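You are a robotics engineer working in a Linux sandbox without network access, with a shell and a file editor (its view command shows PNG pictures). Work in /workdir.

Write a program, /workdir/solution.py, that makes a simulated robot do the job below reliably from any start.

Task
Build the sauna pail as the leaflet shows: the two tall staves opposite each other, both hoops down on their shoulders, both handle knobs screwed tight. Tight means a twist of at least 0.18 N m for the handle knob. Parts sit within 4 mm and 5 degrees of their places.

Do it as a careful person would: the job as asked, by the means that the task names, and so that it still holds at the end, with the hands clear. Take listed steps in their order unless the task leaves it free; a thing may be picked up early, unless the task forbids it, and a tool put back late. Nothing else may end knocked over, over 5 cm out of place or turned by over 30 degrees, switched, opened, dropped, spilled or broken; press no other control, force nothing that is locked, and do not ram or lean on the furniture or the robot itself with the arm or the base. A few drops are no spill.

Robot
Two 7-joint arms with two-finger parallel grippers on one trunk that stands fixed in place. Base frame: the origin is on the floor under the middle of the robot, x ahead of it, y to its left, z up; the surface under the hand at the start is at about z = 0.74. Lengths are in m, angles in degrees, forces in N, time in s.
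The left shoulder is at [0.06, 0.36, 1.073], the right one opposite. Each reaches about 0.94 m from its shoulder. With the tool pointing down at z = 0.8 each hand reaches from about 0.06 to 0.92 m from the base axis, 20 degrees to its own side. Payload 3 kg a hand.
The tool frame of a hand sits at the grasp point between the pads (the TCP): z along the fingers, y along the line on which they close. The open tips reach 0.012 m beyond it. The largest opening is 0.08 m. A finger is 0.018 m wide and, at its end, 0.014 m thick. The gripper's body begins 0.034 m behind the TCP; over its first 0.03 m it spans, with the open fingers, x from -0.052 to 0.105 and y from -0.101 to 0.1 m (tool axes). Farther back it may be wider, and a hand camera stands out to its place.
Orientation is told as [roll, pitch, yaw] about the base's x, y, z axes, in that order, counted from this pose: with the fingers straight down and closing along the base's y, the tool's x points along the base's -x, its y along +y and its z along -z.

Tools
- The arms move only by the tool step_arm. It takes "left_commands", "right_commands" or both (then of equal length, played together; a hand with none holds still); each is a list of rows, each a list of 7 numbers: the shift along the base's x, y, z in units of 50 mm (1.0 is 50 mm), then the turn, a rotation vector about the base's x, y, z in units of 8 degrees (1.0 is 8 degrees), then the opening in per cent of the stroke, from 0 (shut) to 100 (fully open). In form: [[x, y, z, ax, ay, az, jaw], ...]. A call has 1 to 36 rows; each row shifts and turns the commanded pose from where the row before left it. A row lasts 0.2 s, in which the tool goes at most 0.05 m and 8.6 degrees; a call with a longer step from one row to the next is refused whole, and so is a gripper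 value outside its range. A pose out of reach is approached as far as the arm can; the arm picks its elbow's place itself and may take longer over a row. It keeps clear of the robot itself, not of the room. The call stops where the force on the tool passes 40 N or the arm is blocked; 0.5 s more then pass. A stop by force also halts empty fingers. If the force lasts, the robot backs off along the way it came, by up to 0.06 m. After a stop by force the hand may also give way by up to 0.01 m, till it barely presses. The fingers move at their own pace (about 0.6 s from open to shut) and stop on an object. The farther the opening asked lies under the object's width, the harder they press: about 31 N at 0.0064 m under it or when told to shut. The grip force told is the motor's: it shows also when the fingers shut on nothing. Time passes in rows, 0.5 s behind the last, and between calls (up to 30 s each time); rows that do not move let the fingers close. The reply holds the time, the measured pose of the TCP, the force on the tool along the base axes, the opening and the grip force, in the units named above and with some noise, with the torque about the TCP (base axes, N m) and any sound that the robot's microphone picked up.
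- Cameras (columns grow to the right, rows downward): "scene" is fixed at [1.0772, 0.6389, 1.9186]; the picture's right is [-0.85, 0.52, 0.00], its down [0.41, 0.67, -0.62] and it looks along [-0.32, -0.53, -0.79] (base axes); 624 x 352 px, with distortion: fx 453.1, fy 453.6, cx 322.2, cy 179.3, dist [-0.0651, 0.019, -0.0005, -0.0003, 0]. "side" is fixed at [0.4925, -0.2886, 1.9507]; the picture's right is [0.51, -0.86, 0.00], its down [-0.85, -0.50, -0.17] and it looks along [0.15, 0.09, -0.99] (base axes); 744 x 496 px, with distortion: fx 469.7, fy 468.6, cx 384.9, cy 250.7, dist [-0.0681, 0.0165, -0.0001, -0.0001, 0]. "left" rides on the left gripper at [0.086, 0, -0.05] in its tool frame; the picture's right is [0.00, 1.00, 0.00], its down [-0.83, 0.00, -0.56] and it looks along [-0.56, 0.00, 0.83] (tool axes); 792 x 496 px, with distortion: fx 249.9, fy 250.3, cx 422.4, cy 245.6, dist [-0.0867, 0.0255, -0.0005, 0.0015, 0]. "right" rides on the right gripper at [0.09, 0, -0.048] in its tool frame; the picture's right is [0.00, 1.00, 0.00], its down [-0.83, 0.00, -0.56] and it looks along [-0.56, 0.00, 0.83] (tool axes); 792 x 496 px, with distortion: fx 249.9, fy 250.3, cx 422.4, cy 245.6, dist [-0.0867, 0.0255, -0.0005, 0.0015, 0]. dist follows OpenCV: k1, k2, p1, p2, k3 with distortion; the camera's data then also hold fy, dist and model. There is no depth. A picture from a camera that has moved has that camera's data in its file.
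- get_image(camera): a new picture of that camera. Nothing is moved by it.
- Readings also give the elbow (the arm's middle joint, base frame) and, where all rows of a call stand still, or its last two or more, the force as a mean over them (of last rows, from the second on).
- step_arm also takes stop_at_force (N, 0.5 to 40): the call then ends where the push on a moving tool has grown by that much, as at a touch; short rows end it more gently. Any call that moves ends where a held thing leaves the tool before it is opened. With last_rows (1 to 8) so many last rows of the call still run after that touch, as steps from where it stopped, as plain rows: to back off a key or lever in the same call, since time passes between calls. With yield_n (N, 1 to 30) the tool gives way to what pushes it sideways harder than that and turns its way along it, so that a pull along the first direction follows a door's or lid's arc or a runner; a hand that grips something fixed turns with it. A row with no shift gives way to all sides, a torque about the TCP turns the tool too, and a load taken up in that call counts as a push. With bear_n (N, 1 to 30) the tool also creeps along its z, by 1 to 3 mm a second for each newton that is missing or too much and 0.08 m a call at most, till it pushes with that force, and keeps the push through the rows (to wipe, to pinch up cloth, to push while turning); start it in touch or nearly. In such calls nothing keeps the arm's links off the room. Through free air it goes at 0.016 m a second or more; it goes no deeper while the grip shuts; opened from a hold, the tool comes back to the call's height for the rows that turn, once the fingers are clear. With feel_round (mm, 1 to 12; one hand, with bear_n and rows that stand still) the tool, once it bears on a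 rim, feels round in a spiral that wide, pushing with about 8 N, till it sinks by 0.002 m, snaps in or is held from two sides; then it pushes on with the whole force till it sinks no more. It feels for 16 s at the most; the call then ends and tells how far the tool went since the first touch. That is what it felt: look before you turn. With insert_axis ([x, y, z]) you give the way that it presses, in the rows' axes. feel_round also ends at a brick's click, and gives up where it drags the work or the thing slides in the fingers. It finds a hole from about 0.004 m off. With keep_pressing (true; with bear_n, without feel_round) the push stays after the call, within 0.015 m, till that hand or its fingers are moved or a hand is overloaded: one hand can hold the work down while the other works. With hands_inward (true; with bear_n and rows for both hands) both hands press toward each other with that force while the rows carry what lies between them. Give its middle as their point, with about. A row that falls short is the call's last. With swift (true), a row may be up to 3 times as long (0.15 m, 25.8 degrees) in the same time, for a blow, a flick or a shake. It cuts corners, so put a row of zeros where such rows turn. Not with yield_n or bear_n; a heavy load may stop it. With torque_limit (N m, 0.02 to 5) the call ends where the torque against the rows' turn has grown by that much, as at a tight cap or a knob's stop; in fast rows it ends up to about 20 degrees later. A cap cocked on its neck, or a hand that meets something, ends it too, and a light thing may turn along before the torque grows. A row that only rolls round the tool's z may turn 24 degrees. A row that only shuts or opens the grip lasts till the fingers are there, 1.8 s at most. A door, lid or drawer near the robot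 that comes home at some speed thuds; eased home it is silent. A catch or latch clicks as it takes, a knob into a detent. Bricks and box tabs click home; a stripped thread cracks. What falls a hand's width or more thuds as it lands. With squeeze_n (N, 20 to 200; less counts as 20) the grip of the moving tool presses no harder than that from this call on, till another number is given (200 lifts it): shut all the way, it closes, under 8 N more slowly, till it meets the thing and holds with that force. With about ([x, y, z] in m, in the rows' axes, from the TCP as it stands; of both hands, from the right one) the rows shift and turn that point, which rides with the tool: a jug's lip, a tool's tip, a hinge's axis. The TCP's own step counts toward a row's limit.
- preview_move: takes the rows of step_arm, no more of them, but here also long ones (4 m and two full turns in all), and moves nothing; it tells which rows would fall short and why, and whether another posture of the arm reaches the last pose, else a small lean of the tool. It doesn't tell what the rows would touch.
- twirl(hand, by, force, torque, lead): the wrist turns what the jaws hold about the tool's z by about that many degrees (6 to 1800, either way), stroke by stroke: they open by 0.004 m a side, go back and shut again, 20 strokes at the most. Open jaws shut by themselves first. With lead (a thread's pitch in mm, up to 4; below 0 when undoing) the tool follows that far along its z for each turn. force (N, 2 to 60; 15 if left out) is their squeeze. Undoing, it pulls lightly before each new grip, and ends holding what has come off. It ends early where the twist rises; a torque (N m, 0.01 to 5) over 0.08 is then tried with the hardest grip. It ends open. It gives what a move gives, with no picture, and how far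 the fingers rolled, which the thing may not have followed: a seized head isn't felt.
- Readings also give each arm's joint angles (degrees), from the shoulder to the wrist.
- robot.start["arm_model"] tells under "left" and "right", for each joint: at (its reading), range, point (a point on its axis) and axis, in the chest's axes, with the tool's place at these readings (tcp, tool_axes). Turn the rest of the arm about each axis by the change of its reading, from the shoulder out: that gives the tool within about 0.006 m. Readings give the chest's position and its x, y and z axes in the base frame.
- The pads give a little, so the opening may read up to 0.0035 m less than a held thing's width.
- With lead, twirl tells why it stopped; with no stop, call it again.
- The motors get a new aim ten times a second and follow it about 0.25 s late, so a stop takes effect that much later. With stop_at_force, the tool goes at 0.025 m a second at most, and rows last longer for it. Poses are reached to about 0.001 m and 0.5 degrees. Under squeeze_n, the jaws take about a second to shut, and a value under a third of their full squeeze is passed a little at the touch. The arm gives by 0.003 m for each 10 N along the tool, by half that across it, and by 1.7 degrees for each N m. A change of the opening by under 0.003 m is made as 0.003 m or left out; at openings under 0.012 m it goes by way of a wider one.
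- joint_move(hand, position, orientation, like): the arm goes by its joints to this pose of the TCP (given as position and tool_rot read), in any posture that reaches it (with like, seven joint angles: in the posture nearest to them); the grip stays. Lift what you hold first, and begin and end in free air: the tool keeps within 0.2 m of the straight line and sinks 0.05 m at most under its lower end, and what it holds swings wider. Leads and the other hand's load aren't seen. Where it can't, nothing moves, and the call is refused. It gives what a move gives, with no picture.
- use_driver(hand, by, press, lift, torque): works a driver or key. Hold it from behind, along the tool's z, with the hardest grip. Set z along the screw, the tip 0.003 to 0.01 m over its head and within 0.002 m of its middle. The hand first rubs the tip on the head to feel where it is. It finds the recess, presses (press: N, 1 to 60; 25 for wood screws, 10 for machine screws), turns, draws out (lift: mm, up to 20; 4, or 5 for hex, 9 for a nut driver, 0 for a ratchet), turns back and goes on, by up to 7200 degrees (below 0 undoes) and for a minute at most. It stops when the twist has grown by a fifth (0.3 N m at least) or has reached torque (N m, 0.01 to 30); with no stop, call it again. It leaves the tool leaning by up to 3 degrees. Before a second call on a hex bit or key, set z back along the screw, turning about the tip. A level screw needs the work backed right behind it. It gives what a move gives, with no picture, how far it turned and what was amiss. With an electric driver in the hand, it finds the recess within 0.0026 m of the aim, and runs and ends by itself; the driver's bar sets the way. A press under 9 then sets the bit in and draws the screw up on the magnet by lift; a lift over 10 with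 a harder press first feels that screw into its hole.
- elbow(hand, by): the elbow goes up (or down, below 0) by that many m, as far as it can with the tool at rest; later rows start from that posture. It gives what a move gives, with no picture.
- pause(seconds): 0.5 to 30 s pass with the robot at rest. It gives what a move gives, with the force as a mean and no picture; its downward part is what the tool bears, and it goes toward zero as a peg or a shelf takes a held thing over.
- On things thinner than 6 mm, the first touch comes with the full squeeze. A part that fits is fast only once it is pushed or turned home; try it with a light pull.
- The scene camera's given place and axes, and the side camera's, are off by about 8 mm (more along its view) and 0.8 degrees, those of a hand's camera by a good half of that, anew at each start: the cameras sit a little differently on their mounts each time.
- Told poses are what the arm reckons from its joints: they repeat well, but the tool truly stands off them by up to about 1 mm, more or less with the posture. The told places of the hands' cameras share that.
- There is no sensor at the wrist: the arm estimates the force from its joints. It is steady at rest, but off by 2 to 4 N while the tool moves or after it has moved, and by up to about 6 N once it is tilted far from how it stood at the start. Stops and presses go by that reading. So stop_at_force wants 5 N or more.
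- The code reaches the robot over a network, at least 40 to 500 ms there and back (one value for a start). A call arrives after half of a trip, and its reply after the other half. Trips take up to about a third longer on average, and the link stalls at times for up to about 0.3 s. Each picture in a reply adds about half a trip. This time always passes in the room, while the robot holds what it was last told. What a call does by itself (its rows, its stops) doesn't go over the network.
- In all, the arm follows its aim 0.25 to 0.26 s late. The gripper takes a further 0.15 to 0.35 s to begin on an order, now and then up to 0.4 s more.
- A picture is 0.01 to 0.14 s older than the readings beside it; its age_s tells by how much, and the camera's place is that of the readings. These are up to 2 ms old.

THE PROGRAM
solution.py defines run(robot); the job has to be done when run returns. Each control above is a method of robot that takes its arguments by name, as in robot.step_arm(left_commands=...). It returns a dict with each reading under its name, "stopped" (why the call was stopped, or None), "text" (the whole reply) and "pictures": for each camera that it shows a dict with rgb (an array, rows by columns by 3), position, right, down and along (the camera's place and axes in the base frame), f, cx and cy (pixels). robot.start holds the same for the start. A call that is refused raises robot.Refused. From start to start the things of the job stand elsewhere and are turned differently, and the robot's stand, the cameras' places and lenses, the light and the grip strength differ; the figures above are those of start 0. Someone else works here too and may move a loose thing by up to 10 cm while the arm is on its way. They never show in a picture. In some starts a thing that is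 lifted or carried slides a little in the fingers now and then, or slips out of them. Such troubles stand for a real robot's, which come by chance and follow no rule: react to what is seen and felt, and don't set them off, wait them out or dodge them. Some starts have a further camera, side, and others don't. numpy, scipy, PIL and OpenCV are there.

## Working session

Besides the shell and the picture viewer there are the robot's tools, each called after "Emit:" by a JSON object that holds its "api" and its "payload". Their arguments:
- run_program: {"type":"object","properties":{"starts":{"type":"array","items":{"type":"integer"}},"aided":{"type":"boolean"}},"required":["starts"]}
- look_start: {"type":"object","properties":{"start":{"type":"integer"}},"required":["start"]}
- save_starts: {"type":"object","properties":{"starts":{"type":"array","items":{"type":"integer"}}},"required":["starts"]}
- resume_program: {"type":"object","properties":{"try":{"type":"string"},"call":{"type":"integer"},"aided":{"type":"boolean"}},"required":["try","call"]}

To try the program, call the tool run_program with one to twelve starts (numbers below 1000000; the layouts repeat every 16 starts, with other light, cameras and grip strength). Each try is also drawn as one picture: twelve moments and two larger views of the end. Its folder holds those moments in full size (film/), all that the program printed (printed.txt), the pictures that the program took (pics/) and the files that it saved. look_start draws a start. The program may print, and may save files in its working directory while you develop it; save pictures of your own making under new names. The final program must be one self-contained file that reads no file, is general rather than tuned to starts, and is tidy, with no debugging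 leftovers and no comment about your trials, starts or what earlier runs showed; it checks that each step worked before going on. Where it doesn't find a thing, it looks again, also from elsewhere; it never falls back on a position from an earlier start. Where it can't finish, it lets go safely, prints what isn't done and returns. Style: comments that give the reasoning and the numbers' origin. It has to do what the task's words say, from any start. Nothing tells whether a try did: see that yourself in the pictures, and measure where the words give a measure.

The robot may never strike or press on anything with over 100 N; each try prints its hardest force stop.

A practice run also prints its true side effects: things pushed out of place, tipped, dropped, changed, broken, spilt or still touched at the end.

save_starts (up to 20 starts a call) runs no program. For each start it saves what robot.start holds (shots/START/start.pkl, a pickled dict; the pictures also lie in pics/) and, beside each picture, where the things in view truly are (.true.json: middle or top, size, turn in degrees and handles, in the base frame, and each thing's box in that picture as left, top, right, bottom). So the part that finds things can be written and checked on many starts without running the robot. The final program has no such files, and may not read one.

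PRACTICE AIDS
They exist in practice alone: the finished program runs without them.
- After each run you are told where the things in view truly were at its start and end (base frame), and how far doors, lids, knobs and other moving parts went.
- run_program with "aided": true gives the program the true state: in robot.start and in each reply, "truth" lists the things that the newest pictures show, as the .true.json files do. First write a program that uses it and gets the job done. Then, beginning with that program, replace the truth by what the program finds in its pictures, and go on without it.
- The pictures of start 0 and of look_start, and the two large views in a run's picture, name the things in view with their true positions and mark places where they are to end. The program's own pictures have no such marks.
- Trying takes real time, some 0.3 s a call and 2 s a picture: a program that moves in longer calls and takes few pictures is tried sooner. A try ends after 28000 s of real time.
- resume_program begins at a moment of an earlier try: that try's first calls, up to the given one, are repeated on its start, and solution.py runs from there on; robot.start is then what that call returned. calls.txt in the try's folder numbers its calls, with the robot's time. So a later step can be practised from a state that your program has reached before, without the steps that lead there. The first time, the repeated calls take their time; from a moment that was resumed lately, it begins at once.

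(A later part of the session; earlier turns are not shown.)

```bash
cd /workdir; cat dev/src/40_arm.py
```

```text
# ------------------------------------------------------------------ the arms

class Trouble(Exception):
    """A step did not go as it should."""


Posture = namedtuple("Posture", "last_joint swivel stretch elbow ahead bodies")
# Lengths of a row, which lasts 0.2 s. The arm stops 0.25 s late and gives 3 mm for each 10 N,
# so at the NEAR pace even a rigid thing met by surprise takes less than 100 N.
FREE, NEAR, FINE = 0.04, 0.014, 0.005
ROW_TURN = 8.0
STROKE = 0.08
EMPTY = 0.001  # an opening of half the thinnest wall


def coordinates(pose, near_yaw):
    """A tool's position, yaw, lean and roll, with the yaw within half a turn of the given one."""
    yaw, lean, roll = tool_angles(pose)
    return np.r_[pose[:3, 3], near_yaw + wrap(yaw - near_yaw), lean, roll]


def pose_at(point):
    return tool(point[:3], *point[3:])


def line(start, end, pace, turn=ROW_TURN):
    """The coordinates for each row on the straight way from the start's to the end's."""
    change = end - start
    rows = max(np.linalg.norm(change[:3]) / pace, np.hypot(abs(change[3]) + abs(change[5]), change[4]) / turn)
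    # It sets off and arrives gently, since the arm lags behind its aim and would cut corners.
    steps = np.array([0.3, 0.7] + [1] * (int(rows) - 1) + [0.7, 0.3] if rows >= 1 else [0.5, 0.5])
    return list(start + np.outer(np.cumsum(steps) / steps.sum(), change)) if rows > 0.01 else []


class Arm:
    def __init__(self, robot, name):
        self.robot, self.name = robot, name
        self.held = self.lost = self.grip = None
        self.grasp = None  # the held thing's pose in the tool frame, as it was taken or as it last slid
        self.in_sight = False  # whether the last picture agreed with that
        self.source = self.target = None  # the held thing's places: where it was, where it is to go
        self.opening = STROKE
        self.calibrated = False
        self.mount = np.eye(4)  # how the camera truly sits, counted from its told place
        self.read(robot.start)
        self.camera = inverse(self.pose) @ camera_pose(robot.start["pictures"][name])

        model = robot.start["arm_model"][name]
        chest = frame(robot.start["chest position"])
        chest[:3, :3] = np.transpose(robot.start["chest axes"])
        points, axes = np.array(model["point"]), np.array(model["axis"])
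        tool_axes = np.array(model["tool_axes"])
        shoulder, elbow, wrist = points[[0, 3, 4]]
        self.shoulder = carry(chest, shoulder)
        self.upper_arm, self.forearm = np.linalg.norm(elbow - shoulder), np.linalg.norm(wrist - elbow)
        self.crook = np.arccos(abs(axes[4] @ unit(elbow - wrist)))  # the elbow lies off the forearm's axis
        # Where the wrist's centre lies in the tool frame, for each value of the last joint.
        self.sense = np.sign(axes[6] @ tool_axes[2])
        self.last_joint = np.arange(model["range"][6][0] + 5, model["range"][6][1] - 4, 2.0)
        turns = np.outer(-self.sense * (self.last_joint - model["at"][6]), UP)
        self.wrists = Rotation.from_rotvec(turns, degrees=True).apply(tool_axes @ (wrist - model["tcp"]))

    def read(self, reply):
        roll, pitch, yaw = reply[self.name + "_tool_rot"]
        self.pose = tool(reply[self.name + "_position"], yaw, pitch, roll)
        self.width = reply[self.name + "_gripper_width"]
        self.twist = reply[self.name + "_moment"][2]
        self.joints = reply[self.name + "_joint angles"]
        self.elbow = np.array(reply[self.name + "_elbow"])
        return reply

    @property
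    def position(self):
        return self.pose[:3, 3]

    @property
    def here(self):
        return coordinates(self.pose, 0)

    def posture(self, pose, last_joint=None):
        """How the arm would stand for this tool pose with the elbow as high as it can be, or None.
        Where either end of the last joint's range would do, a rough value for it tells which."""
        back = -pose[:3, 2]
        wrist = carry(pose, self.wrists)
        inward = unit((self.wrists * (1, 1, 0)) @ pose[:3, :3].T)
        stretch = np.linalg.norm(self.shoulder - wrist, axis=1)
        home = unit(self.shoulder - wrist)
        corner = np.arccos(np.clip((stretch ** 2 + self.forearm ** 2 - self.upper_arm ** 2)
                                   / (2 * stretch * self.forearm), -1, 1))
        # The forearm's axis lies on a cone round the line to the shoulder, and square to joint 6.
        a, b = (home * inward).sum(axis=1), home @ back
        meet = np.cos(corner + self.crook) / np.hypot(a, b)
        rise = np.arctan2(b, a) + np.arccos(np.clip(meet, -1, 1))
        axis = np.cos(rise)[:, None] * inward + np.sin(rise)[:, None] * back
        bulge, top = (unit(v - (v * home).sum(axis=1)[:, None] * home) for v in (axis, UP))
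        swivel = np.degrees(np.arccos(np.clip((bulge * top).sum(axis=1), -1, 1)))
        # 7 mm short of the straight arm; joint 6 ends at a rise of -89 and 123 degrees.
        valid = (stretch < self.upper_arm + self.forearm - 0.007) & (meet < 0.995) & (rise > -1.4) & (rise < 2.0)
        valid &= (swivel < 60) & (last_joint is None or np.abs(self.last_joint - last_joint) < 150)
        if not valid.any():
            return None
        k = np.argmin(np.where(valid, swivel, np.inf))
        # The arm likes to ease its last joint by swivelling the elbow, so its links need room for that too.
        near = valid & (swivel < swivel[k] + 20) & (np.abs(self.last_joint - self.last_joint[k]) <= 45)
        eased = np.argmin(np.where(near, np.abs(self.last_joint - self.last_joint.mean()), np.inf))
        links = []
        for n in (k, eased):
            hinge = np.cross(back, -inward[n])
            for shape, x in ((WRIST, -inward[n]), (FOREARM, axis[n])):
                link = frame(wrist[n])
                link[:3, :3] = np.array([x, hinge, np.cross(x, hinge)]).T
                links.append((shape, link))
        elbow = wrist[k] + self.forearm * (np.cos(corner[k]) * home[k] + np.sin(corner[k]) * bulge[k])
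        return Posture(self.last_joint[k], swivel[k], stretch[k], elbow, (self.shoulder - elbow) @ unit(home[k] * (1, 1, 0)), links)

    def postures(self, poses):
        """A posture for each pose, all with the last joint at the same end of its range, or None."""
        free = list(itertools.takewhile(bool, map(self.posture, poses)))
        if len(free) < len(poses):
            return None
        joints = [posture.last_joint for posture in free]
        if np.ptp(joints) < 150:
            return free
        ends = [[self.posture(pose, end) for pose in poses] for end in (min(joints), max(joints))]
        return min(filter(all, ends), key=lambda postures: max(p.swivel for p in postures), default=None)

    @staticmethod
    def hand_bodies(pose, opening):
        return [(HAND, pose)] + [(FINGER, pose @ frame(yaw=side) @ frame((0, opening / 2, 0))) for side in (0, 180)]

    def path(self, legs):
        """Straight lines through (pose, pace) pairs, each with the shorter turn."""
        points = [self.here]
        for pose, pace in legs:
            points += line(points[-1], coordinates(pose, points[-1][3]), pace)
        return points

    def rows(self, path):
        """Rows for step_arm along a path that begins where the tool is."""
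        poses = [pose_at(point) for point in path]
        return [[*map(float, (b[:3, 3] - a[:3, 3]) / 0.05),
                 *map(float, Rotation.from_matrix(b[:3, :3] @ a[:3, :3].T).as_rotvec(degrees=True) / 8),
                 100 * self.opening / STROKE] for a, b in zip(poses, poses[1:])]

    def step(self, rows, **options):
        """Plays the rows and tells why they stopped short, if they did."""
        for k in range(0, len(rows), 36):
            reply = self.read(self.robot.step_arm(**{self.name + "_commands": rows[k:k + 36]}, **options))
            if self.held is not None and (self.width < EMPTY or "left the tool" in str(reply["stopped"])):
                self.lose()
            if reply["stopped"]:
                return reply["stopped"]
        return None

    def lose(self):
        self.lost, self.held = self.held, None
        self.lost.place = Place(on_table(self.lost.pose))
        raise Trouble(f"the {self.lost.name} is not in the fingers")

    def still(self, count):
        return [[0] * 6 + [100 * self.opening / STROKE]] * count

    def move(self, path, rest=0):
        """A move through free air."""
        stopped = self.step(self.rows(path) + self.still(rest))
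        if stopped:
            raise Trouble(f"the {self.name} arm was stopped: {stopped}")
        shift, turn = apart(self.pose, pose_at(path[-1]))
        if shift > 0.008 or turn > 5:
            self.ease(path[-1])
            raise Trouble(f"the {self.name} arm fell short")

    def go(self, *legs, rest=0):
        self.move(self.path(legs), rest)

    def touch(self, *poses, force=8):
        """A slow move that ends early on contact: as a rule at twice the force reading's error."""
        self.feel(self.path([(pose, FINE) for pose in poses]), stop_at_force=force)

    def feel(self, path, **options):
        """A move that may well be stopped or held up."""
        if not self.step(self.rows(path), **options):
            self.ease(path[-1])

    def ease(self, aim):
        """An arm that is held up short of its aim keeps pushing, and later rows would count from the aim."""
        rest = self.position - aim[:3]
        if np.linalg.norm(rest) > 0.004:
            self.step(self.rows([aim] + line(aim, np.r_[self.position, aim[3:]], NEAR)))

    def set_opening(self, opening):
        self.opening = opening
        self.step(self.still(2))

    def look(self):
        picture = self.robot.get_image(camera=self.name)["pictures"][self.name]
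        self.pose = camera_pose(picture) @ inverse(self.camera)  # the newest reading of the tool
        return View(picture, self)
```

```bash
cd /workdir; cat dev/src/50_bench.py
```

```text
# ------------------------------------------------------------------ the bench
# What is known of the things, and the skills that all steps share: travel, look, pick and place.

Grip = namedtuple("Grip", "pose width opening cost")  # the pose is the tool's, in the thing's frame
Sight = namedtuple("Sight", "local share count evidence")  # a pose in the fingers, and how a picture bears it out
# Shares of matched outline: for a thing where it is expected, and for one where it could be
# mistaken, as a bar that is shifted along itself, whose long edges still match.
SURE, CERTAIN = 0.65, 0.78
FEW = 15  # samples: with fewer in sight, a picture tells nothing of a thing
CLEAR = 0.016  # kept round the hand and its load on the way
SNUG = 0.003  # the least gap between the hand and what it works beside
CEILING = 1.25
# The upper arm stands upright with the elbow 0.0825 m ahead of the shoulder. Each time that it passes
# there, the shoulder may swing round to its limit, so the ways keep the elbow further out if they can.
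UPRIGHT_ARM = 0.11
# Flat pads fix a held thing but for sliding along them and turning about the closing line.
# A tall stave that has slid down to its round stud can turn about that as well.
IN_HAND = spread((1, 2, 1), (0.7, 1, 0.3))
SWUNG = spread((2, 2, 2), (0.7, 8, 0.3))
BY_THE_STUD = spread((1, 2, 1), (2, 0.5, 3))
LEANING = spread((0.3, 0.3, 0.5), (0.6, 0.6, 0.7))  # a tenon's play in its slot
STUCK = spread((3, 3, 5), (5, 5, 5))
PROPPED = spread((8, 8, 8), (10, 10, 10))
SETTLED = spread((0.5, 0.5, 0.5), (0.05, 0.05, 0.2))
# Aims (x, y, yaw) for a part that catches: the same once more, about one clearance to each side, then farther.
NUDGES = [(0, 0, 0), (0, 0, 0), (0.0012, 0, 0.7), (-0.0012, 0, -0.7), (0, 0.0012, -0.7), (0, -0.0012, 0.7),
          (0.003, 0, 0), (-0.003, 0, 0), (0, 0.003, 0), (0, -0.003, 0)]
OVERVIEW = [(0.6, -0.45, 0), (0.7, -0.2, -70), (0.6, 0.05, 10), (0.7, -0.2, 100)]  # x, y, yaw: they cover the table
# What a thing is made of, the yaws for the rough search, and the turns that only the edges tell apart.
HALF_TURN = range(0, 180, 4)
APPEARANCE = {BOTTOM: (WARM, [0], (0, -10, 10, -20, -30)), RACK: (WARM, HALF_TURN, (0, 180)), LINER: (BLACK, [0], [0]),
              WIDE_HOOP: (WARM, HALF_TURN, [0]), NARROW_HOOP: (WARM, HALF_TURN, [0]), BAR: (WARM, HALF_TURN, [0]),
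              KNOB: (WARM, [0], (0, 20, 40))}


class Bench:
    def __init__(self, robot):
        self.robot = robot
        self.left, self.right = Arm(robot, "left"), Arm(robot, "right")
        self.things = []
        self.top = None  # the cells of GRID that are bare table but for the things

    def group(self, thing):
        return [thing] + [t for t in self.things if t.parent is thing]

    def room(self, without=()):
        return Room(t for t in self.things if t not in without)

    # -------------------------------------------------------------- keeping clear

    @staticmethod
    def gaps(arm, pose, posture, opening, room, load=None):
        """Free space from the arm and its load to each thing and, last, to the table."""
        bodies = arm.hand_bodies(pose, opening) + posture.bodies
        if load is not None:
            bodies.append((load.shape, pose @ load.local))
        return np.r_[room.gaps(bodies), min(carry(p, s.corners)[:, 2].min() for s, p in bodies) - TABLE]

    def column(self, arm, pose, opening, room, rise):
        """As gaps, for the hand coming down to a pose from `rise` above it, and what that costs:
        a swivelled elbow, an arm near its full stretch. It has to keep 3 mm of reach for corrections."""
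        poses = [backed(pose, height) for height in np.linspace(0, rise, 2 + int(rise / 0.06))]
        postures = arm.postures(poses)
        if postures is None or max(p.stretch for p in postures) > arm.upper_arm + arm.forearm - 0.01:
            return None, np.inf
        gaps = np.min([self.gaps(arm, *pair, opening, room) for pair in zip(poses, postures)], axis=0)
        return gaps, max((p.swivel / 30) ** 2 + max(0, p.stretch - 0.69) / 0.02 for p in postures)

    def effort(self, arm, pose, grip, room, rise=0.05):
        """What it costs to have the hand at this grip on a thing at that pose; infinite if it can't be."""
        gaps, cost = self.column(arm, pose @ grip.pose, grip.opening, room, rise)
        if gaps is None or gaps[:-1].min() < SNUG or gaps[-1] < 0.0005:
            return np.inf
        return cost + grip.cost + SNUG / gaps[:-1].min()

    def route(self, arm, goal):
        """A path to a tool pose: straight up, across, straight down; the shortest one that is clear.
        The hand turns the way round that its last joint has room for."""
        room, opening = self.room([arm.held]), arm.width if arm.held else max(arm.width, arm.opening)
        first, arrival = arm.here, arm.postures([goal, shifted(goal, 0.11 * UP)]) or arm.postures([goal])
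        if arrival is None:
            raise Trouble(f"the {arm.name} arm does not reach so far")
        last = coordinates(goal, first[3] + arm.sense * (arm.joints[6] - arrival[0].last_joint))

        def posture(point):
            return arm.posture(pose_at(point), arm.joints[6] - arm.sense * (point[3] - first[3]))

        def clear(point, ahead=-1):
            # Close to its ends the way is taken slowly, and may pass nearer.
            least = min(CLEAR, *(0.006 + np.linalg.norm((point - p)[:2]) / 4 for p in (first, last)))
            stand = posture(point)
            return stand and stand.ahead > ahead and self.gaps(arm, pose_at(point), stand, opening, room, arm.held).min() >= least

        def raised(point, z):
            higher = (np.r_[point[:2], height, point[3:]] for height in np.arange(z, point[2], -0.005))
            return next(filter(posture, higher), point)

        # A way may bend once, at any stage of the hand's turn. It costs the rows that it takes.
        ways, bends = [], [np.zeros(3)] + [size * heading(a) for a in range(0, 360, 45) for size in (0.07, 0.14)]
        for z in np.arange(min(first[2], last[2]), CEILING, 0.015):
            start, end = raised(first, z), raised(last, z)
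            if clear(start) and clear(end):
                spots, turns = np.hsplit(np.linspace(start, end, 3), 2)
                vias = [[np.r_[spot + bend, turn]] for spot, bend, turn in itertools.product(spots, bends, turns)]
                # A long turn may have to be made about the flange, where the arm reaches with the hand any way round.
                hub = arm.shoulder + 0.6 * unit((spots[1] - arm.shoulder) * (1, 1, 0))
                for via in [[], *vias, [np.r_[(hub + 0.2 * pose_at(p)[:3, 2])[:2], p[2:]] for p in np.linspace(start, end, 6)]]:
                    points = [start, *via, end]
                    rows = np.linalg.norm(np.diff(points, axis=0) / np.repeat([FREE, ROW_TURN], 3), axis=1)
                    ways.append(((start[2] + end[2]) / NEAR + rows.sum() + 3 * len(via), points))
        for _, points in sorted(ways, key=lambda way: way[0]):
            legs = list(zip(points, points[1:]))
            samples = [point for a, b in legs for point in line(a, b, 0.02, 10)]
            ahead = min(UPRIGHT_ARM, posture(points[0]).ahead, posture(points[-1]).ahead) - 0.01
            if clear(points[1], ahead) and all(clear(point, ahead) for k in (3, 1, 0, 2) for point in samples[k::4]):
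                across = [point for a, b in legs for point in line(a, b, FREE)]
                return [first] + line(first, points[0], NEAR) + across + line(points[-1], last, NEAR)
        raise Trouble(f"no clear way for the {arm.name} arm")

    def travel(self, arm, goal):
        arm.move(self.route(arm, goal), rest=1)
        # The arm swivels its elbow down to get round its joints' limits, and leaves it there.
        posture = arm.posture(arm.pose, arm.joints[6])
        if posture is not None and arm.elbow[2] < posture.elbow[2] - 0.015:
            arm.read(self.robot.elbow(hand=arm.name, by=float(posture.elbow[2] - arm.elbow[2])))

    def park(self, arm):
        """Off to the arm's own side, high above everything on the table."""
        pose = tool((0.6, np.copysign(0.63, arm.shoulder[1]), 1.11))
        if apart(arm.pose, pose)[0] > 0.02:
            self.travel(arm, pose)

    # -------------------------------------------------------------- looking

    def track(self, thing, views, freedom=STANDING, reach=0.004, start=None):
        """Corrects the thing's pose, if the pictures show it near where it is thought to be. The fit
        sets out from what is known without it, level on the table, so that errors don't add up."""
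        before = thing.pose
        if not thing.fallen:
            thing.pose = on_table(before) if start is None else start
        fit(thing, views, self.things, freedom, reach)
        share, count = match(self.group(thing), views, self.things)
        if count < FEW or share < (CERTAIN if thing.shape is BAR else SURE):
            thing.pose = before
            return False
        if thing.shape in EARS:
            self.find_ears(thing, views)
        return True

    def find_ears(self, hoop, views):
        """A hoop's ring matches in any turn. It is turned to where its ears show best, if they do show."""
        def evidence(turn):
            ears = Thing("ears", EARS[hoop.shape], hoop.pose @ frame(yaw=turn))
            share, count = match([ears], views, self.things + [ears])
            return count * (2 * share - 1)

        if evidence(0) < FEW / 3:
            turn = max(np.arange(-90, 90, 1.0), key=evidence)
            if evidence(turn) >= FEW / 2:
                hoop.pose = hoop.pose @ frame(yaw=turn)

    def search(self, thing, views, freedom=STANDING):
        """Looks all over the table for a thing, in whatever turn."""
        group, (material, yaws, turns) = self.group(thing), APPEARANCE[thing.shape]
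        poses = candidates(group, views, material, yaws, self.room(group).things)
        poses = [pose @ frame(yaw=turn) for pose in poses for turn in turns]
        return self.choose(thing, poses, views, freedom, SURE if len(group) > 1 else CERTAIN)

    def choose(self, thing, poses, views, freedom, least):
        """Fits the thing from each of the poses, and keeps the best fit if it matches by that share."""
        before, group, best = thing.pose, self.group(thing), None
        room = self.room(group)
        for thing.pose in poses:
            fit(thing, views, room.things + group, freedom, reach=0.008)
            share, count = match(group, views, room.things + group)
            if count >= FEW and share > least and room.gaps([(thing.shape, thing.pose)]).min(initial=1) > -0.003:
                least, best = share, thing.pose
        thing.pose = before if best is None else best
        return best is not None

    def viewpoint(self, arm, target, yaw, lean, height):
        """A tool pose over the target, or as near to that as the arm can safely get."""
        inward = unit((arm.shoulder - target) * (1, 1, 0))
        for rise, back in sorted(itertools.product(np.arange(0, 0.25, 0.05), repeat=2), key=sum):
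            pose = tool(target + back * inward + (height + rise) * UP, yaw, lean)
            gaps, cost = self.column(arm, pose, STROKE, self.room([arm.held]), 0.05)
            if cost < 1 and gaps.min() >= 0.025:
                return pose
        return None

    def views_of(self, arm, target, angles, height, back=0.0):
        """Pictures with the hand at each (yaw, lean), over the target or `back` from it on the camera's side."""
        views = []
        for yaw, lean in angles:
            pose = self.viewpoint(arm, target - back * heading(yaw), yaw, lean, height)
            if pose is not None:
                self.travel(arm, pose)
                views.append(arm.look())
        return views

    def confirm(self, arm, thing, views):
        """Makes sure of a thing's place before the hand comes nearer. If someone has moved it, it
        is sought, and the step has to be planned anew."""
        before, pose = thing.pose, arm.pose
        if not self.track(thing, views):
            found = self.seek_fallen(arm, thing) if thing.fallen else self.search(thing, views) or self.seek(arm, thing)
            shift, turn = apart(before, thing.pose)
            if not found or shift > TOLERANCE or turn > 2:
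                raise Trouble(f"the {thing.name} is not where it was")
            self.travel(arm, pose)  # it was only out of the camera's sight
        elif apart(before, thing.pose)[1] > 15:
            raise Trouble(f"the {thing.name} is turned otherwise than it seemed")

    def seek(self, arm, thing):
        """Looks for a thing from high over its last place, and then over the whole table."""
        views = []
        for x, y, yaw in [(*thing.position[:2], 0), (*thing.position[:2], 90), *OVERVIEW]:
            views += self.views_of(arm, np.array([x, y, TABLE]), [(yaw, 0)], 0.3)
            if views and (self.track(thing, views) or self.search(thing, views)):
                return True
        return False

    def seek_fallen(self, arm, thing):
        """As seek, for a stave or a knob that may lie or lean anyhow. Only close pictures tell its faces apart."""
        views, last = [], thing.pose
        for spots in ([(*thing.position[:2], yaw) for yaw in (0, 90, -90)], OVERVIEW):
            for x, y, yaw in spots:
                views += self.views_of(arm, np.array([x, y, TABLE]), [(yaw, 0)], 0.3)
            if views and self.choose(thing, fallen_candidates(thing, views, self.room([thing]).things, self.top), views, PROPPED, 0.5):
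                close, propped = self.views_of(arm, thing.middle, [(0, 0), (90, 0), (-90, 0)], 0.1), flipped_poses(thing)
                flat = self.choose(thing, lying_poses(thing), close, STANDING, SURE)
                least = match([thing], close, self.things)[0] + 0.1 if flat else SURE  # a freer fit has to be clearly better
                if thing.shape is not KNOB and self.choose(thing, propped, close, PROPPED, least) or flat:
                    return True
        thing.pose = last
        return False

    def sits(self, thing, seat, views):
        """Whether the pictures show the thing on that seat, or stuck on its way down to it. It is
        put where they show it, or else on the seat."""
        thing.place = seat
        self.track(seat.parent, views)
        best = CERTAIN, None
        for rise in np.arange(0, 0.07, 0.008):
            thing.pose = shifted(seat.pose, rise * UP)
            fit(thing, views, self.things, STUCK if rise else LEANING, 0.008 if rise else 0.003)
            share, count = match([thing], views, self.things)
            say('sits', thing.name, round(rise, 3), f'{share:.2f} n={count:.0f}', delta(seat.pose, thing.pose))
            if count >= FEW and share >= SURE and thing.rests_on(seat):
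                thing.place = seat
                return True
            if count >= FEW and share > best[0]:
                best = share, thing.place
        thing.place = best[1] or seat
        return best[1] is not None

    def follow(self, arm, view):
        """Corrects the pose of the held thing in the fingers."""
        thing, pivot, before = arm.held, upright(arm.pose), arm.held.local
        stave = thing.shape in (SHORT, TALL)
        usual = BY_THE_STUD if arm.width < arm.grip.width - 0.003 else IN_HAND

        def trial(grasp, slide=0, swing=0, freedom=usual, reach=0.004):
            thing.pose = pivot @ frame((0, 0, slide), pitch=swing) @ inverse(pivot) @ arm.pose @ grasp
            fit(thing, [view], self.things, freedom, reach, pivot)
            share, count = match([thing], [view], self.things)
            return Sight(thing.local, share, count, count * (2 * share - 1) + (3 * view.ledges(thing, self.things) if stave else 0))

        def better(sight, others):
            other = max(others, key=lambda other: other.evidence)
            if other.share >= SURE and other.evidence > sight.evidence + FEW:
                sight, arm.grasp = other, other.local
            return sight

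        seen = trial(arm.grasp)
        if stave:
            # Its long edges look the same when it has slid along them, so the few ledges count threefold.
            seen = better(seen, (trial(inverse(arm.grip.pose), slide) for slide in np.arange(0, 0.049, 0.003)))
        if seen.count >= FEW and seen.share < CERTAIN:
            seen = better(seen, (trial(arm.grasp, slide, swing, np.maximum(usual, SWUNG), 0.006)
                                 for swing in (0, -7, 7, -15, 15) for slide in ([0] if stave else (0, 0.005, 0.01))))
        arm.in_sight = seen.count < FEW or seen.share >= SURE  # the pail hides what goes down beside it
        thing.local = seen.local if seen.local is arm.grasp or seen.count >= FEW and arm.in_sight else before

    # -------------------------------------------------------------- handling

    def pick(self, arm, thing, grip, target, lift=0.05):
        """Hovers over the thing, looks once more, takes it, lifts it clear and sees how it hangs."""
        top = carry(thing.pose, thing.shape.corners)[:, 2].max()
        rise = max(0.0, top - (thing.pose @ grip.pose)[2, 3]) + 0.035  # the fingertips stay 20 mm over it
        arm.opening = grip.opening
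        self.travel(arm, backed(thing.pose @ grip.pose, rise))
        self.confirm(arm, thing.parent or thing, [arm.look()])
        pose = thing.pose @ grip.pose
        arm.go((backed(pose, rise), NEAR), (pose, 0.01))
        arm.set_opening(0.0)
        arm.held, arm.grip, arm.grasp, arm.source, arm.target = thing, grip, inverse(grip.pose), thing.place, target
        thing.place = Place(arm.grasp, arm)
        if arm.width < EMPTY or abs(arm.width - grip.width) > 0.003:
            arm.lose()
        arm.go((shifted(pose, lift * UP), NEAR), rest=1)
        self.watch(arm, target)

    def release(self, arm, place):
        arm.held.place, arm.held = place, None
        arm.set_opening(arm.grip.opening)

    @staticmethod
    def holding(arm, seat, offset=(0, 0, 0), yaw=0):
        """The tool pose that puts the held thing at that offset from a seat."""
        return seat.pose @ frame(offset, yaw) @ inverse(arm.held.local)

    def suits(self, arm, seat):
        """Whether the thing can be seated as it now sits in the fingers. A knob has to lie on the wrist's axis."""
        grip = arm.grip._replace(pose=inverse(arm.grasp))
        slide, swing = apart(grip.pose, arm.grip.pose)
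        if slide < 0.002 and swing < 2:
            return arm.in_sight
        return arm.in_sight and arm.held.shape is not KNOB and self.effort(arm, seat.pose, grip, self.room([arm.held])) < np.inf

    def watch(self, arm, seat):
        """Looks at the held thing on its way to a seat, and gives the picture."""
        view = arm.look()
        self.follow(arm, view)
        if seat is not arm.source and not self.suits(arm, seat):
            raise Trouble(f"the {arm.held.name} has slid in the fingers")
        return view

    def lower(self, arm, seat, stops, surveyed=False):
        """Brings the held thing down onto a seat and lets go. It looks at each stop, which is an
        offset from the seat, and then goes exactly over the next one before it sinks. A thing
        that catches may just tilt in the fingers, unfelt, so the picture has to show it down.
        It shows the thing and the seat together, so that most errors of the camera cancel."""
        thing, base = arm.held, seat.parent

        def look():
            views = [self.watch(arm, seat)]
            if not surveyed:
                self.track(base, views, SETTLED, reach=0.002, start=base.pose)

        self.travel(arm, self.holding(arm, seat, stops[0]))
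        views = [self.watch(arm, seat)]
        if not surveyed:
            self.confirm(arm, base, views)
        for here, there in zip(stops, stops[1:] + [(0, 0, -0.003)]):
            for x, y, yaw in NUDGES:
                above, below = (self.holding(arm, seat, (there[0] + x, there[1] + y, z), yaw) for z in (here[2], there[2]))
                arm.touch(above, below)
                if thing.shape in (SHORT, TALL) and 0.002 < thing.excess(seat) < TENON - 0.0025:
                    arm.touch(below, force=20)  # the tenon has entered, but binds
                look()
                say('excess', thing.name, round(1e3 * thing.excess(seat), 1), 'of', round(1e3 * there[2]), delta(seat.pose, thing.pose))
                if thing.excess(seat) < max(there[2] + 0.005, TOLERANCE):
                    break
                back = max(0.002, self.holding(arm, seat, here)[2, 3] - arm.position[2])
                arm.go((shifted(arm.pose, back * UP), FINE), rest=1)
                look()
            else:
                raise Trouble(f"the {thing.name} is caught")
        self.release(arm, seat)

    def put_down(self, arm, place):
        """Sets the held thing on the table, and sees where it has come to rest."""
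        thing = arm.held
        self.travel(arm, shifted(self.holding(arm, place), 0.03 * UP))
        self.follow(arm, arm.look())
        arm.touch(shifted(self.holding(arm, place), -0.002 * UP))
        self.release(arm, place)
        arm.go((backed(arm.pose, 0.04), NEAR), rest=1)
        self.track(thing, [arm.look()], reach=0.01)

    def over_table(self, points):
        return sample(self.top, ((points[None, :, :2] - GRID[0, 0]) / CELL)[..., ::-1]).all()

    def free_places(self, thing, turns=(0,), rests=UPRIGHT, pitch=0.025, despite=()):
        """Poses for a thing between the others on the table, those nearest to its own first."""
        room, yaw = self.room([*self.group(thing), *despite]), bearing(thing.pose[:3, 2 if thing.fallen else 0])
        shifts = pitch * np.arange(-16, 17)
        moves = sorted(itertools.product(shifts, shifts, turns), key=lambda move: np.linalg.norm(np.divide(move, (1, 1, 900))))
        for (x, y, turn), rest in itertools.product(moves, rests):
            pose = frame(thing.position * (1, 1, 0) + (x, y, 0), yaw + turn) @ rest
            if self.over_table(carry(pose, thing.shape.skin)) and room.gaps([(thing.shape, pose)]).min() > 0.012:
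                yield pose
```

```bash
cd /workdir; sed -n 1,330p dev/src/60_job.py
```

```text
# ------------------------------------------------------------------ the job

def stave_grips(tall):
    """Across the thickness near the top, either way round. Leaning the hand over, and gripping
    5 mm off the middle, lets it pass close by a tall stave's neck."""
    x, z, width = (-0.0004, NECK_HEIGHT - 0.009, 0.010) if tall else (0.0006, STAVE_HEIGHT - 0.014, 0.012)
    angles = [(-20, 0), (-30, 0), (-40, 0), (-47, 0), (-53, 0)] if tall else [(0, 0), (-14, 0), (14, 0), (-30, 0.005)]
    return [Grip(tool(-offset * heading(yaw) + (x, 0, z), yaw, lean), width, 0.036, abs(lean) / 60)
            for yaw in (-90, 90) for lean, offset in angles]


def ear_grips(radius, z, leans):
    """The camera is over the hoop's middle, and the hand leans outward."""
    return [Grip(frame(yaw=ear) @ tool((radius, 0, z), 0, lean), 0.0136, 0.04, abs(lean - leans[0]) / 30)
            for ear in (0, 180) for lean in leans]


def wall_grips(radius, z, turns, leans):
    """One finger inside a round wall and one outside."""
    return [Grip(frame(yaw=turn) @ tool((radius, 0, z), yaw, lean), 0.0025, 0.03, abs(lean) / 60)
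            for turn in turns for yaw in (-90, 90) for lean in leans]


def bar_grips(offsets, leans):
    """Across the width; towards an end where the pail leaves no room for the hand in the middle."""
    return [Grip(frame(yaw=yaw) @ tool((x, 0, 0.016 if lean else 0.0135), 0, lean), 0.0256, 0.045, abs(x) / 0.05 + abs(lean) / 40)
            for yaw in (0, 180) for x in offsets for lean in leans]


def knob_grips(pitch, leans):
    """Best with each pad on two lobes."""
    return [Grip(tool((0, 0, 0.017 if lean else 0.015), yaw, lean), 0.029, 0.05, abs(lean) / 40 + bool(yaw % 60))
            for yaw in range(0, 360, pitch) for lean in leans]


def lobe_grips(leans_and_backs):
    """On two opposite lobes, about which a fallen knob can be tipped. The hand stays so far back that it clears the table."""
    return [Grip(tool(0.012 * UP, yaw, lean) @ frame(-back * UP), 0.029, 0.046, 2)
            for yaw in range(30, 360, 60) for lean, back in leans_and_backs]


def tips_at(pose, height):
    """The tool pose, raised or lowered till the fingertips are at that height."""
    return shifted(pose, (height - carry(pose, FINGER.corners)[:, 2].min()) * UP)


def lying_grips(shape):
    """Across a stave that lies on either face, the fingertips 1.5 mm over the table: best by its middle,
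    else by one of its other steps, its tenon or its neck."""
    widths = {0.06: 0.0445, 0.015: 0.0465, 0.105: 0.0425, -0.01: 0.0254, **({0.16: 0.028} if shape is TALL else {})}
    grips = [Grip(inverse(rest) @ tips_at(tool(carry(rest, z * UP), yaw, lean), TABLE + 0.0015), width, width + 0.018,
                  abs(lean) / 60 + abs(z - 0.06) / 0.05)
             for rest in RESTS[shape] for z, width in widths.items() for yaw in (0, 180) for lean in (-25, -10, 10, 25, 40)]
    return [grip for grip in grips if Room([Thing("stave", shape, np.eye(4))]).gaps([(HAND, grip.pose)]).min() > SNUG]


def press_grips(shape):
    """Two fingertips on top of a lying stave; its faces are 5.4 mm inside and some 10 mm outside its origin."""
    return [Grip(inverse(rest) @ tips_at(tool(spot, yaw, lean), spot[2]), 0, 0.014, abs(lean) / 60 + abs(z - 0.06) / 0.05)
            for rest, x in zip(RESTS[shape], (0.01, -0.0054)) for z in (0.06, 0.015, 0.105) for spot in [carry(rest, (x, 0, z))]
            for yaw in range(0, 360, 30) for lean in (-20, 0, 25, 45)]


# Grips for setting a part in its place, and spare ones for only laying it down elsewhere.
STAVE_GRIPS = {SHORT: stave_grips(False), TALL: stave_grips(True)}
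GRIPS = {WIDE_HOOP: ear_grips(0.108, 0.017, (37, 45)),
         NARROW_HOOP: ear_grips(0.0995, 0.0135, (0, 10)),
         LINER: wall_grips(LINER_RADIUS - 0.0015, LINER_HEIGHT + 0.001, range(0, 360, 30), [0]),
         BAR: bar_grips([0], (0, 15)),
         KNOB: knob_grips(60, [0])}
PAST_EARS = [turn for turn in range(0, 360, 15) if abs(wrap(turn, 180)) > 20]
SPARE_GRIPS = {WIDE_HOOP: wall_grips(0.092, 0.017, PAST_EARS, (0, -30, 30)),
               NARROW_HOOP: wall_grips(0.088, 0.016, PAST_EARS, (0, -30, 30)),
               LINER: wall_grips(LINER_RADIUS - 0.0015, LINER_HEIGHT - 0.003, range(0, 360, 30), (0, -30, 30)),
               BAR: bar_grips((0, -0.03, 0.03, -0.06, 0.06, -0.086, 0.086), (0, -20, 20, -40, 40, 55)),
               KNOB: knob_grips(30, (0, -15, -30, 20, 35, 50))}
# Over the table the hand can lean from -35 to 55 degrees: just enough to stand a knob up in one move.
STANDING_UP = lobe_grips([(-35, 0.0115), (55, 0.0115)])
SPARE_GRIPS[KNOB] += STANDING_UP + lobe_grips([(-125, 0.016), (145, 0.016)] + [(s * a, 0.005) for s in (-1, 1) for a in (65, 90, 115)])
for kind in (SHORT, TALL):  # for one that has fallen
    SPARE_GRIPS[kind] = lying_grips(kind)
    GRIPS[kind] = STAVE_GRIPS[kind] + [grip for grip in SPARE_GRIPS[kind] if grip.pose[2, 2] < 0]
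STAVE_LIFT = TENON + STAVE_HEIGHT + 0.02  # takes a tenon over the short staves
# Heights over the bottom on a part's way down. It stops just above each edge that it could catch
# on, and just below where a picture can tell that it has passed. The last height is its seat's.
LEVELS = {WIDE_HOOP: (STUD_HEIGHT + 0.02, STAVE_HEIGHT + 0.01, SHOULDERS[1] + 0.005, SHOULDERS[0]),
          NARROW_HOOP: (STUD_HEIGHT + 0.02, NECK_HEIGHT + 0.005, NECK_HEIGHT - 0.015, STAVE_HEIGHT + 0.005, SHOULDERS[1]),
          LINER: (STUD_HEIGHT + 0.02, NECK_HEIGHT + 0.005, STAVE_HEIGHT + 0.005, STAVE_HEIGHT - 0.03, 0),
          BAR: (STUD_HEIGHT + 0.062, STUD_HEIGHT + 0.017, STUD_HEIGHT + 0.004, STUD_HEIGHT - 0.009, NECK_HEIGHT),
          KNOB: (STUD_HEIGHT + 0.03, STUD_HEIGHT),
          SHORT: (0.08, TENON + 0.006, 0),  # over the rack
          TALL: (STAVE_LIFT, TENON + 0.006, 0)}
FINGERTIP = 0.012
NEAR_ENOUGH = 0.69  # the pail's middle from the right shoulder; the upright hand reaches 0.79 m
ASKED, TWIST_ERROR = 0.18, 0.02  # N m: the task's twist, and the scatter of its reading
# The thread takes the stud from 0.7 mm off at most: aims in rings, no farther than twice that apart.
KNOB_AIMS = circle(0, 2) + circle(0.001, 6) + circle(0.002, 10) + circle(0.003, 14)
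SCREWED = spread((1.5, 1.5, 2), (0.1, 0.1, 10))
TRIES = 5
Way = namedtuple("Way", "cost arm grip seat")


class Job(Bench):
    def __init__(self, robot):
        super().__init__(robot)
        somewhere = frame(TABLE * UP)
        self.pail = Thing("pail", BOTTOM, somewhere)
        self.rack = Thing("rack", RACK, somewhere)
        self.staves = [Thing("short stave", SHORT, slot, self.rack) for slot in RACK_SLOTS]
        self.wide = Thing("wide hoop", WIDE_HOOP, somewhere)
        self.narrow = Thing("narrow hoop", NARROW_HOOP, somewhere)
        self.liner = Thing("liner", LINER, somewhere)
        self.bar = Thing("handle bar", BAR, somewhere)
        self.knobs = [Thing(name, KNOB, somewhere) for name in ("first knob", "second knob")]
        self.parts = [self.wide, self.narrow, self.liner, self.bar] + self.knobs  # in the leaflet's order
        self.done, self.plan = [], []
        self.overviews = 0

    @property
    def filled(self):
        """The staves in the pail by their slots' numbers. The tall ones go into 0 and 6."""
        slots = {round(yaw_of(stave.local) / 30) % 12: stave for stave in self.staves if stave.parent is self.pail}
        return {k: stave for k, stave in slots.items() if stave.rests_on(Place(SLOTS[k], self.pail))}

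    def seats(self, part):
        """The part's place in the pail, in each turn that will do. The hoops' ears stand square to the handle."""
        if part in self.staves:
            return self.new_starts(part)
        level = LEVELS[part.shape][-1]
        if part in self.knobs:
            return [Place(SLOTS[6 * self.knobs.index(part)] @ frame(level * UP), self.pail)]
        yaws = {LINER: range(0, 360, 30), BAR: (0, 180)}.get(part.shape, (-90, 90))
        return [Place(frame((BOTTOM_HEIGHT + level) * UP, yaw), self.pail) for yaw in yaws]

    def new_starts(self, stave):
        """The places for a fallen stave from which the work can go on: in the rack or, for a tall one, in the pail."""
        seats = [Place(slot @ frame(yaw=yaw), self.rack) for slot in RACK_SLOTS for yaw in (0, 180)]
        seats += [Place(SLOTS[k], self.pail) for k in (0, 6) if stave.shape is TALL]
        seats = [seat for seat in seats if all(apart(seat.pose, other.pose)[0] > 0.02 for other in self.staves if other.parent)]
        before = stave.place
        seats = [stave.place for stave.place in seats if self.plan_staves()]
        stave.place = before
        return seats

    # -------------------------------------------------------------- finding the parts

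    def overview(self):
        """Pictures of the table from above everything on it, with the hand turned three ways.
        Each further time they are taken from other places."""
        side, views = (0, 1, -1)[self.overviews % 3], []
        self.overviews += 1
        for x, y, yaw in OVERVIEW:
            self.travel(self.right, tool((x - 0.04 * side, y + 0.07 * side, 1.11), yaw + 20 * side))
            views.append(self.right.look())
        return views

    def find_parts(self):
        self.things = []
        for arm in (self.left, self.right):
            arm.step(arm.rows(arm.path([(shifted(arm.pose, (1.12 - arm.position[2]) * UP), FREE)])))
        self.park(self.left)
        views = self.overview()
        # The camera's mount is unknown so far: find the bottom in one picture, then fit both to all.
        if not any(self.search(self.pail, [view], freedom=spread((10, 10, 8), (0.5, 0.5, 10))) for view in views):
            raise Trouble("the pail's bottom is not to be seen")
        self.pail.pose = on_table(self.pail.pose)
        self.things.append(self.pail)
        for count in range(1, len(views) + 1):
            fit(self.pail, views[:count], self.things, reach=0.012, calibrate=True)
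        self.things += [self.rack] + self.staves
        for stave in self.staves:
            stave.name, stave.shape = "short stave", SHORT
        if not self.search(self.rack, views):
            raise Trouble("the rack is not to be seen")
        for stave in sorted(self.staves, key=lambda stave: self.neck_seen(stave, views))[-2:]:
            stave.name, stave.shape = "tall stave", TALL
        for part in [self.liner, self.wide, self.narrow, self.bar] + self.knobs:
            if not self.search(part, views):
                raise Trouble(f"the {part.name} is not to be seen")
            self.things.append(part)
        self.top = bare_table(views, self.things)
        if not self.calibrate(self.right, self.pail, [(180, -20), (70, 0), (-50, -25)], views):
            raise Trouble("the pictures of the pail's bottom don't agree")

    def neck_seen(self, stave, views):
        neck = Thing("neck", NECK, stave.pose)
        return match([neck], views, self.things + [neck])[0]

    def calibrate(self, arm, thing, angles, views=()):
        """Close looks at a thing's slots from several sides tell how the camera sits on the hand."""
        views, before = list(views) + self.views_of(arm, thing.position, angles, 0.13), (arm.mount, thing.pose)
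        for reach in (0.015, 0.005):
            thing.pose = on_table(thing.pose)
            fit(thing, views, self.things, reach=reach, calibrate=True)
        # Each picture has to agree: the thing may have been moved between two of them.
        shares = [share for share, count in (match([thing], [view], self.things) for view in views) if count >= FEW]
        say('shares', np.round(shares, 2))
        arm.calibrated = len(shares) >= 3 and min(shares) >= SURE
        if not arm.calibrated:
            arm.mount, thing.pose = before
        return arm.calibrated

    def use(self, arm):
        """Gets an arm ready to work. The two arms' readings disagree by up to 3 mm, so each goes
        by its own camera."""
        self.park(self.left if arm is self.right else self.right)
        if not arm.calibrated and not self.calibrate(arm, self.rack, [(0, 0), (90, -15), (-90, -15), (-170, 0)]):
            self.seek(self.use(self.right), self.rack)
            raise Trouble("the pictures of the rack don't agree")
        return arm

    # -------------------------------------------------------------- planning

    def sites(self):
        return [Thing("stave", TALL if k % 6 == 0 else SHORT, slot, self.pail) for k, slot in enumerate(SLOTS)]

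    def plan_staves(self):
        """The cheapest (stave, grip, slot) sequence in the leaflet's order, or None. Whether a grip
        can be used depends on which staves stand near it then, in the rack and in the pail."""
        arm, filled = self.right, self.filled
        sites = self.sites() + [stave for stave in self.staves if stave not in filled.values()]
        room, ways = Room(sites + [t for t in self.things if t not in self.staves]), {}
        for k, site in enumerate(sites):
            for n, grip in enumerate(STAVE_GRIPS[site.shape] if k not in filled else []):
                rise = 0.08 if site.shape is TALL and k < 12 else STAVE_LIFT
                gaps, cost = self.column(arm, site.pose @ grip.pose, grip.opening, room, rise)
                outside = shifted(site.pose @ frame((0.01 * (k < 12), 0, 0)) @ grip.pose, rise * UP)
                if gaps is not None and gaps[len(sites):].min() > SNUG and arm.posture(outside):
                    ways[k, n] = cost + grip.cost, {m for m in range(len(sites)) if m != k and gaps[m] < SNUG}
        moves = {}
        for (source, n), (slot, m) in itertools.product(ways, ways):
            if slot < 12 <= source and n == m and sites[source].shape is sites[slot].shape:
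                (one, beside), (two, near) = ways[source, n], ways[slot, n]
                moves.setdefault((source, slot), []).append((one + two, n, (beside | near) - {source, slot}))
        known = {}

        def best(taken):
            empty = [[k for k in ks if k not in taken] for ks in ((0, 6), range(1, 6), range(7, 12))]
            slots = empty[0] or next((side for side in empty[1:] if 0 < len(side) < 5), empty[1] + empty[2])
            slots = slots if any(sites[k].parent for k in taken if k >= 12) else []  # fallen ones come last
            if slots and taken not in known:
                known[taken] = np.inf, None
                for source, slot in itertools.product(taken, slots):
                    free = [(cost, n) for cost, n, blocks in moves.get((source, slot), []) if taken.isdisjoint(blocks)]
                    if free:
                        cost, n = min(free)
                        after, rest = best(taken ^ {source, slot})
                        cost += after + 0.5 * ({(slot - 1) % 12, (slot + 1) % 12} <= taken)  # a tight fit
                        if cost < known[taken][0]:
                            known[taken] = cost, [(sites[source], STAVE_GRIPS[sites[source].shape][n], slot)] + rest
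            return known[taken] if slots else (0.0, [])

        # Where the others won't do in a fallen stave's stead, its slot stays open for it.
        start = frozenset(filled) | frozenset(range(12, len(sites)))
        kept = [{k} for k in range(12) if k % 6 and any(stave.fallen for stave in self.staves)]
        return next(filter(None, (best(start | slot)[1] for slot in [set()] + kept)), None)

    def room_for(self, part):
        """The other things as they will stand when the part's turn has come."""
        if part in self.staves:
            return self.room([part])
        earlier = self.parts[:self.parts.index(part)]
        seated = [Thing(t.name, t.shape, self.seats(t)[0].pose) for t in earlier]
        return Room(self.sites() + seated + [t for t in self.things if t not in self.staves + earlier + [part]])

    def ways(self, part):
        """The ways of holding the part in its place. The knobs are left to the right arm."""
        room, seats, levels = self.room_for(part), self.seats(part), LEVELS[part.shape]
        for arm, grip in itertools.product([self.right] if part in self.knobs else [self.right, self.left], GRIPS[part.shape]):
            costs = [self.effort(arm, seat.pose, grip, room, levels[0] - levels[-1]) for seat in seats]
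            if min(costs, default=np.inf) < np.inf:
                yield Way(min(costs) + (arm is self.left), arm, grip, seats[np.argmin(costs)])

    def ways_now(self, thing, grips):
        """The ways of having either hand at these grips on the thing as it lies."""
        room = self.room([thing])
        ways = [Way(self.effort(arm, thing.pose, grip, room) + (arm is self.left), arm, grip, None)
                for arm in (self.right, self.left) for grip in grips]
        return sorted((way for way in ways if way.cost < np.inf), key=lambda way: way.cost)

    def cheapest(self, ways, pose, room):
        """Of the ways, the best one for also having the hand on the thing at that pose, or None."""
        best, least = None, np.inf
        for way in sorted(ways, key=lambda way: way.cost):
            cost = way.cost + self.effort(way.arm, pose, way.grip, room) if way.cost < least else np.inf
            if cost < least:
                best, least = way, cost
        return best

    def choose_handle(self):
        """Numbers the slots so that the whole job can be done where the bottom is. The tall staves
        best stand 25 degrees left of the right arm's line of reach: then its last joint has room
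        for all the others."""
        start, away = self.pail.pose, (self.pail.position - self.right.shoulder)[:2]
        turns = sorted(range(0, 360, 30), key=lambda turn: abs(wrap(yaw_of(start) + turn - bearing(away) - 25)))
        for turn in turns[:3] if np.linalg.norm(away) < NEAR_ENOUGH else []:
            self.pail.pose = start @ frame(yaw=turn)
            if all(any(self.ways(part)) for part in self.parts) and self.plan_staves():
                return True
        self.pail.pose = start
        return False

    # -------------------------------------------------------------- making room

    def choose_site(self):
        """The least shift of the bottom after which the job can be done, small things aside.
        It is aimed 15 mm nearer than it need be, since it lags behind the fingers that draw it."""
        start, small = self.pail.pose, [self.bar] + self.knobs
        room = self.room([self.pail] + small)
        poses = (pose for pose in self.free_places(self.pail, pitch=0.0125, despite=small)
                 if np.linalg.norm((pose[:3, 3] - self.right.shoulder)[:2]) < NEAR_ENOUGH - 0.015
                 and room.gaps((BOTTOM, step) for step in sliding(start, pose)).min() > 0)
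        for pose in itertools.chain([start], itertools.islice(poses, 60)):
            self.pail.pose = placed(start, pose[:3, 3])
            good = self.choose_handle()
            self.pail.pose = placed(self.pail.pose, start[:3, 3])
            if good:
                return (pose - start)[:3, 3] * (1, 1, 0)
        raise Trouble("there is no place for the pail within reach")

    def prepare(self):
        """Once the pail stands, it can't be drawn nearer, nor can the hand get at small things close to it."""
        shift = self.choose_site()
        for part in [self.bar] + self.knobs:
            self.make_room(part, shift)
        if shift.any():
            away = (self.pail.position - self.right.shoulder) * (1, 1, 0)
            spot = self.pail.position - np.clip(np.linalg.norm(away) - 0.75, 0, 0.06) * unit(away) + (BOTTOM_HEIGHT + FINGERTIP) * UP
```

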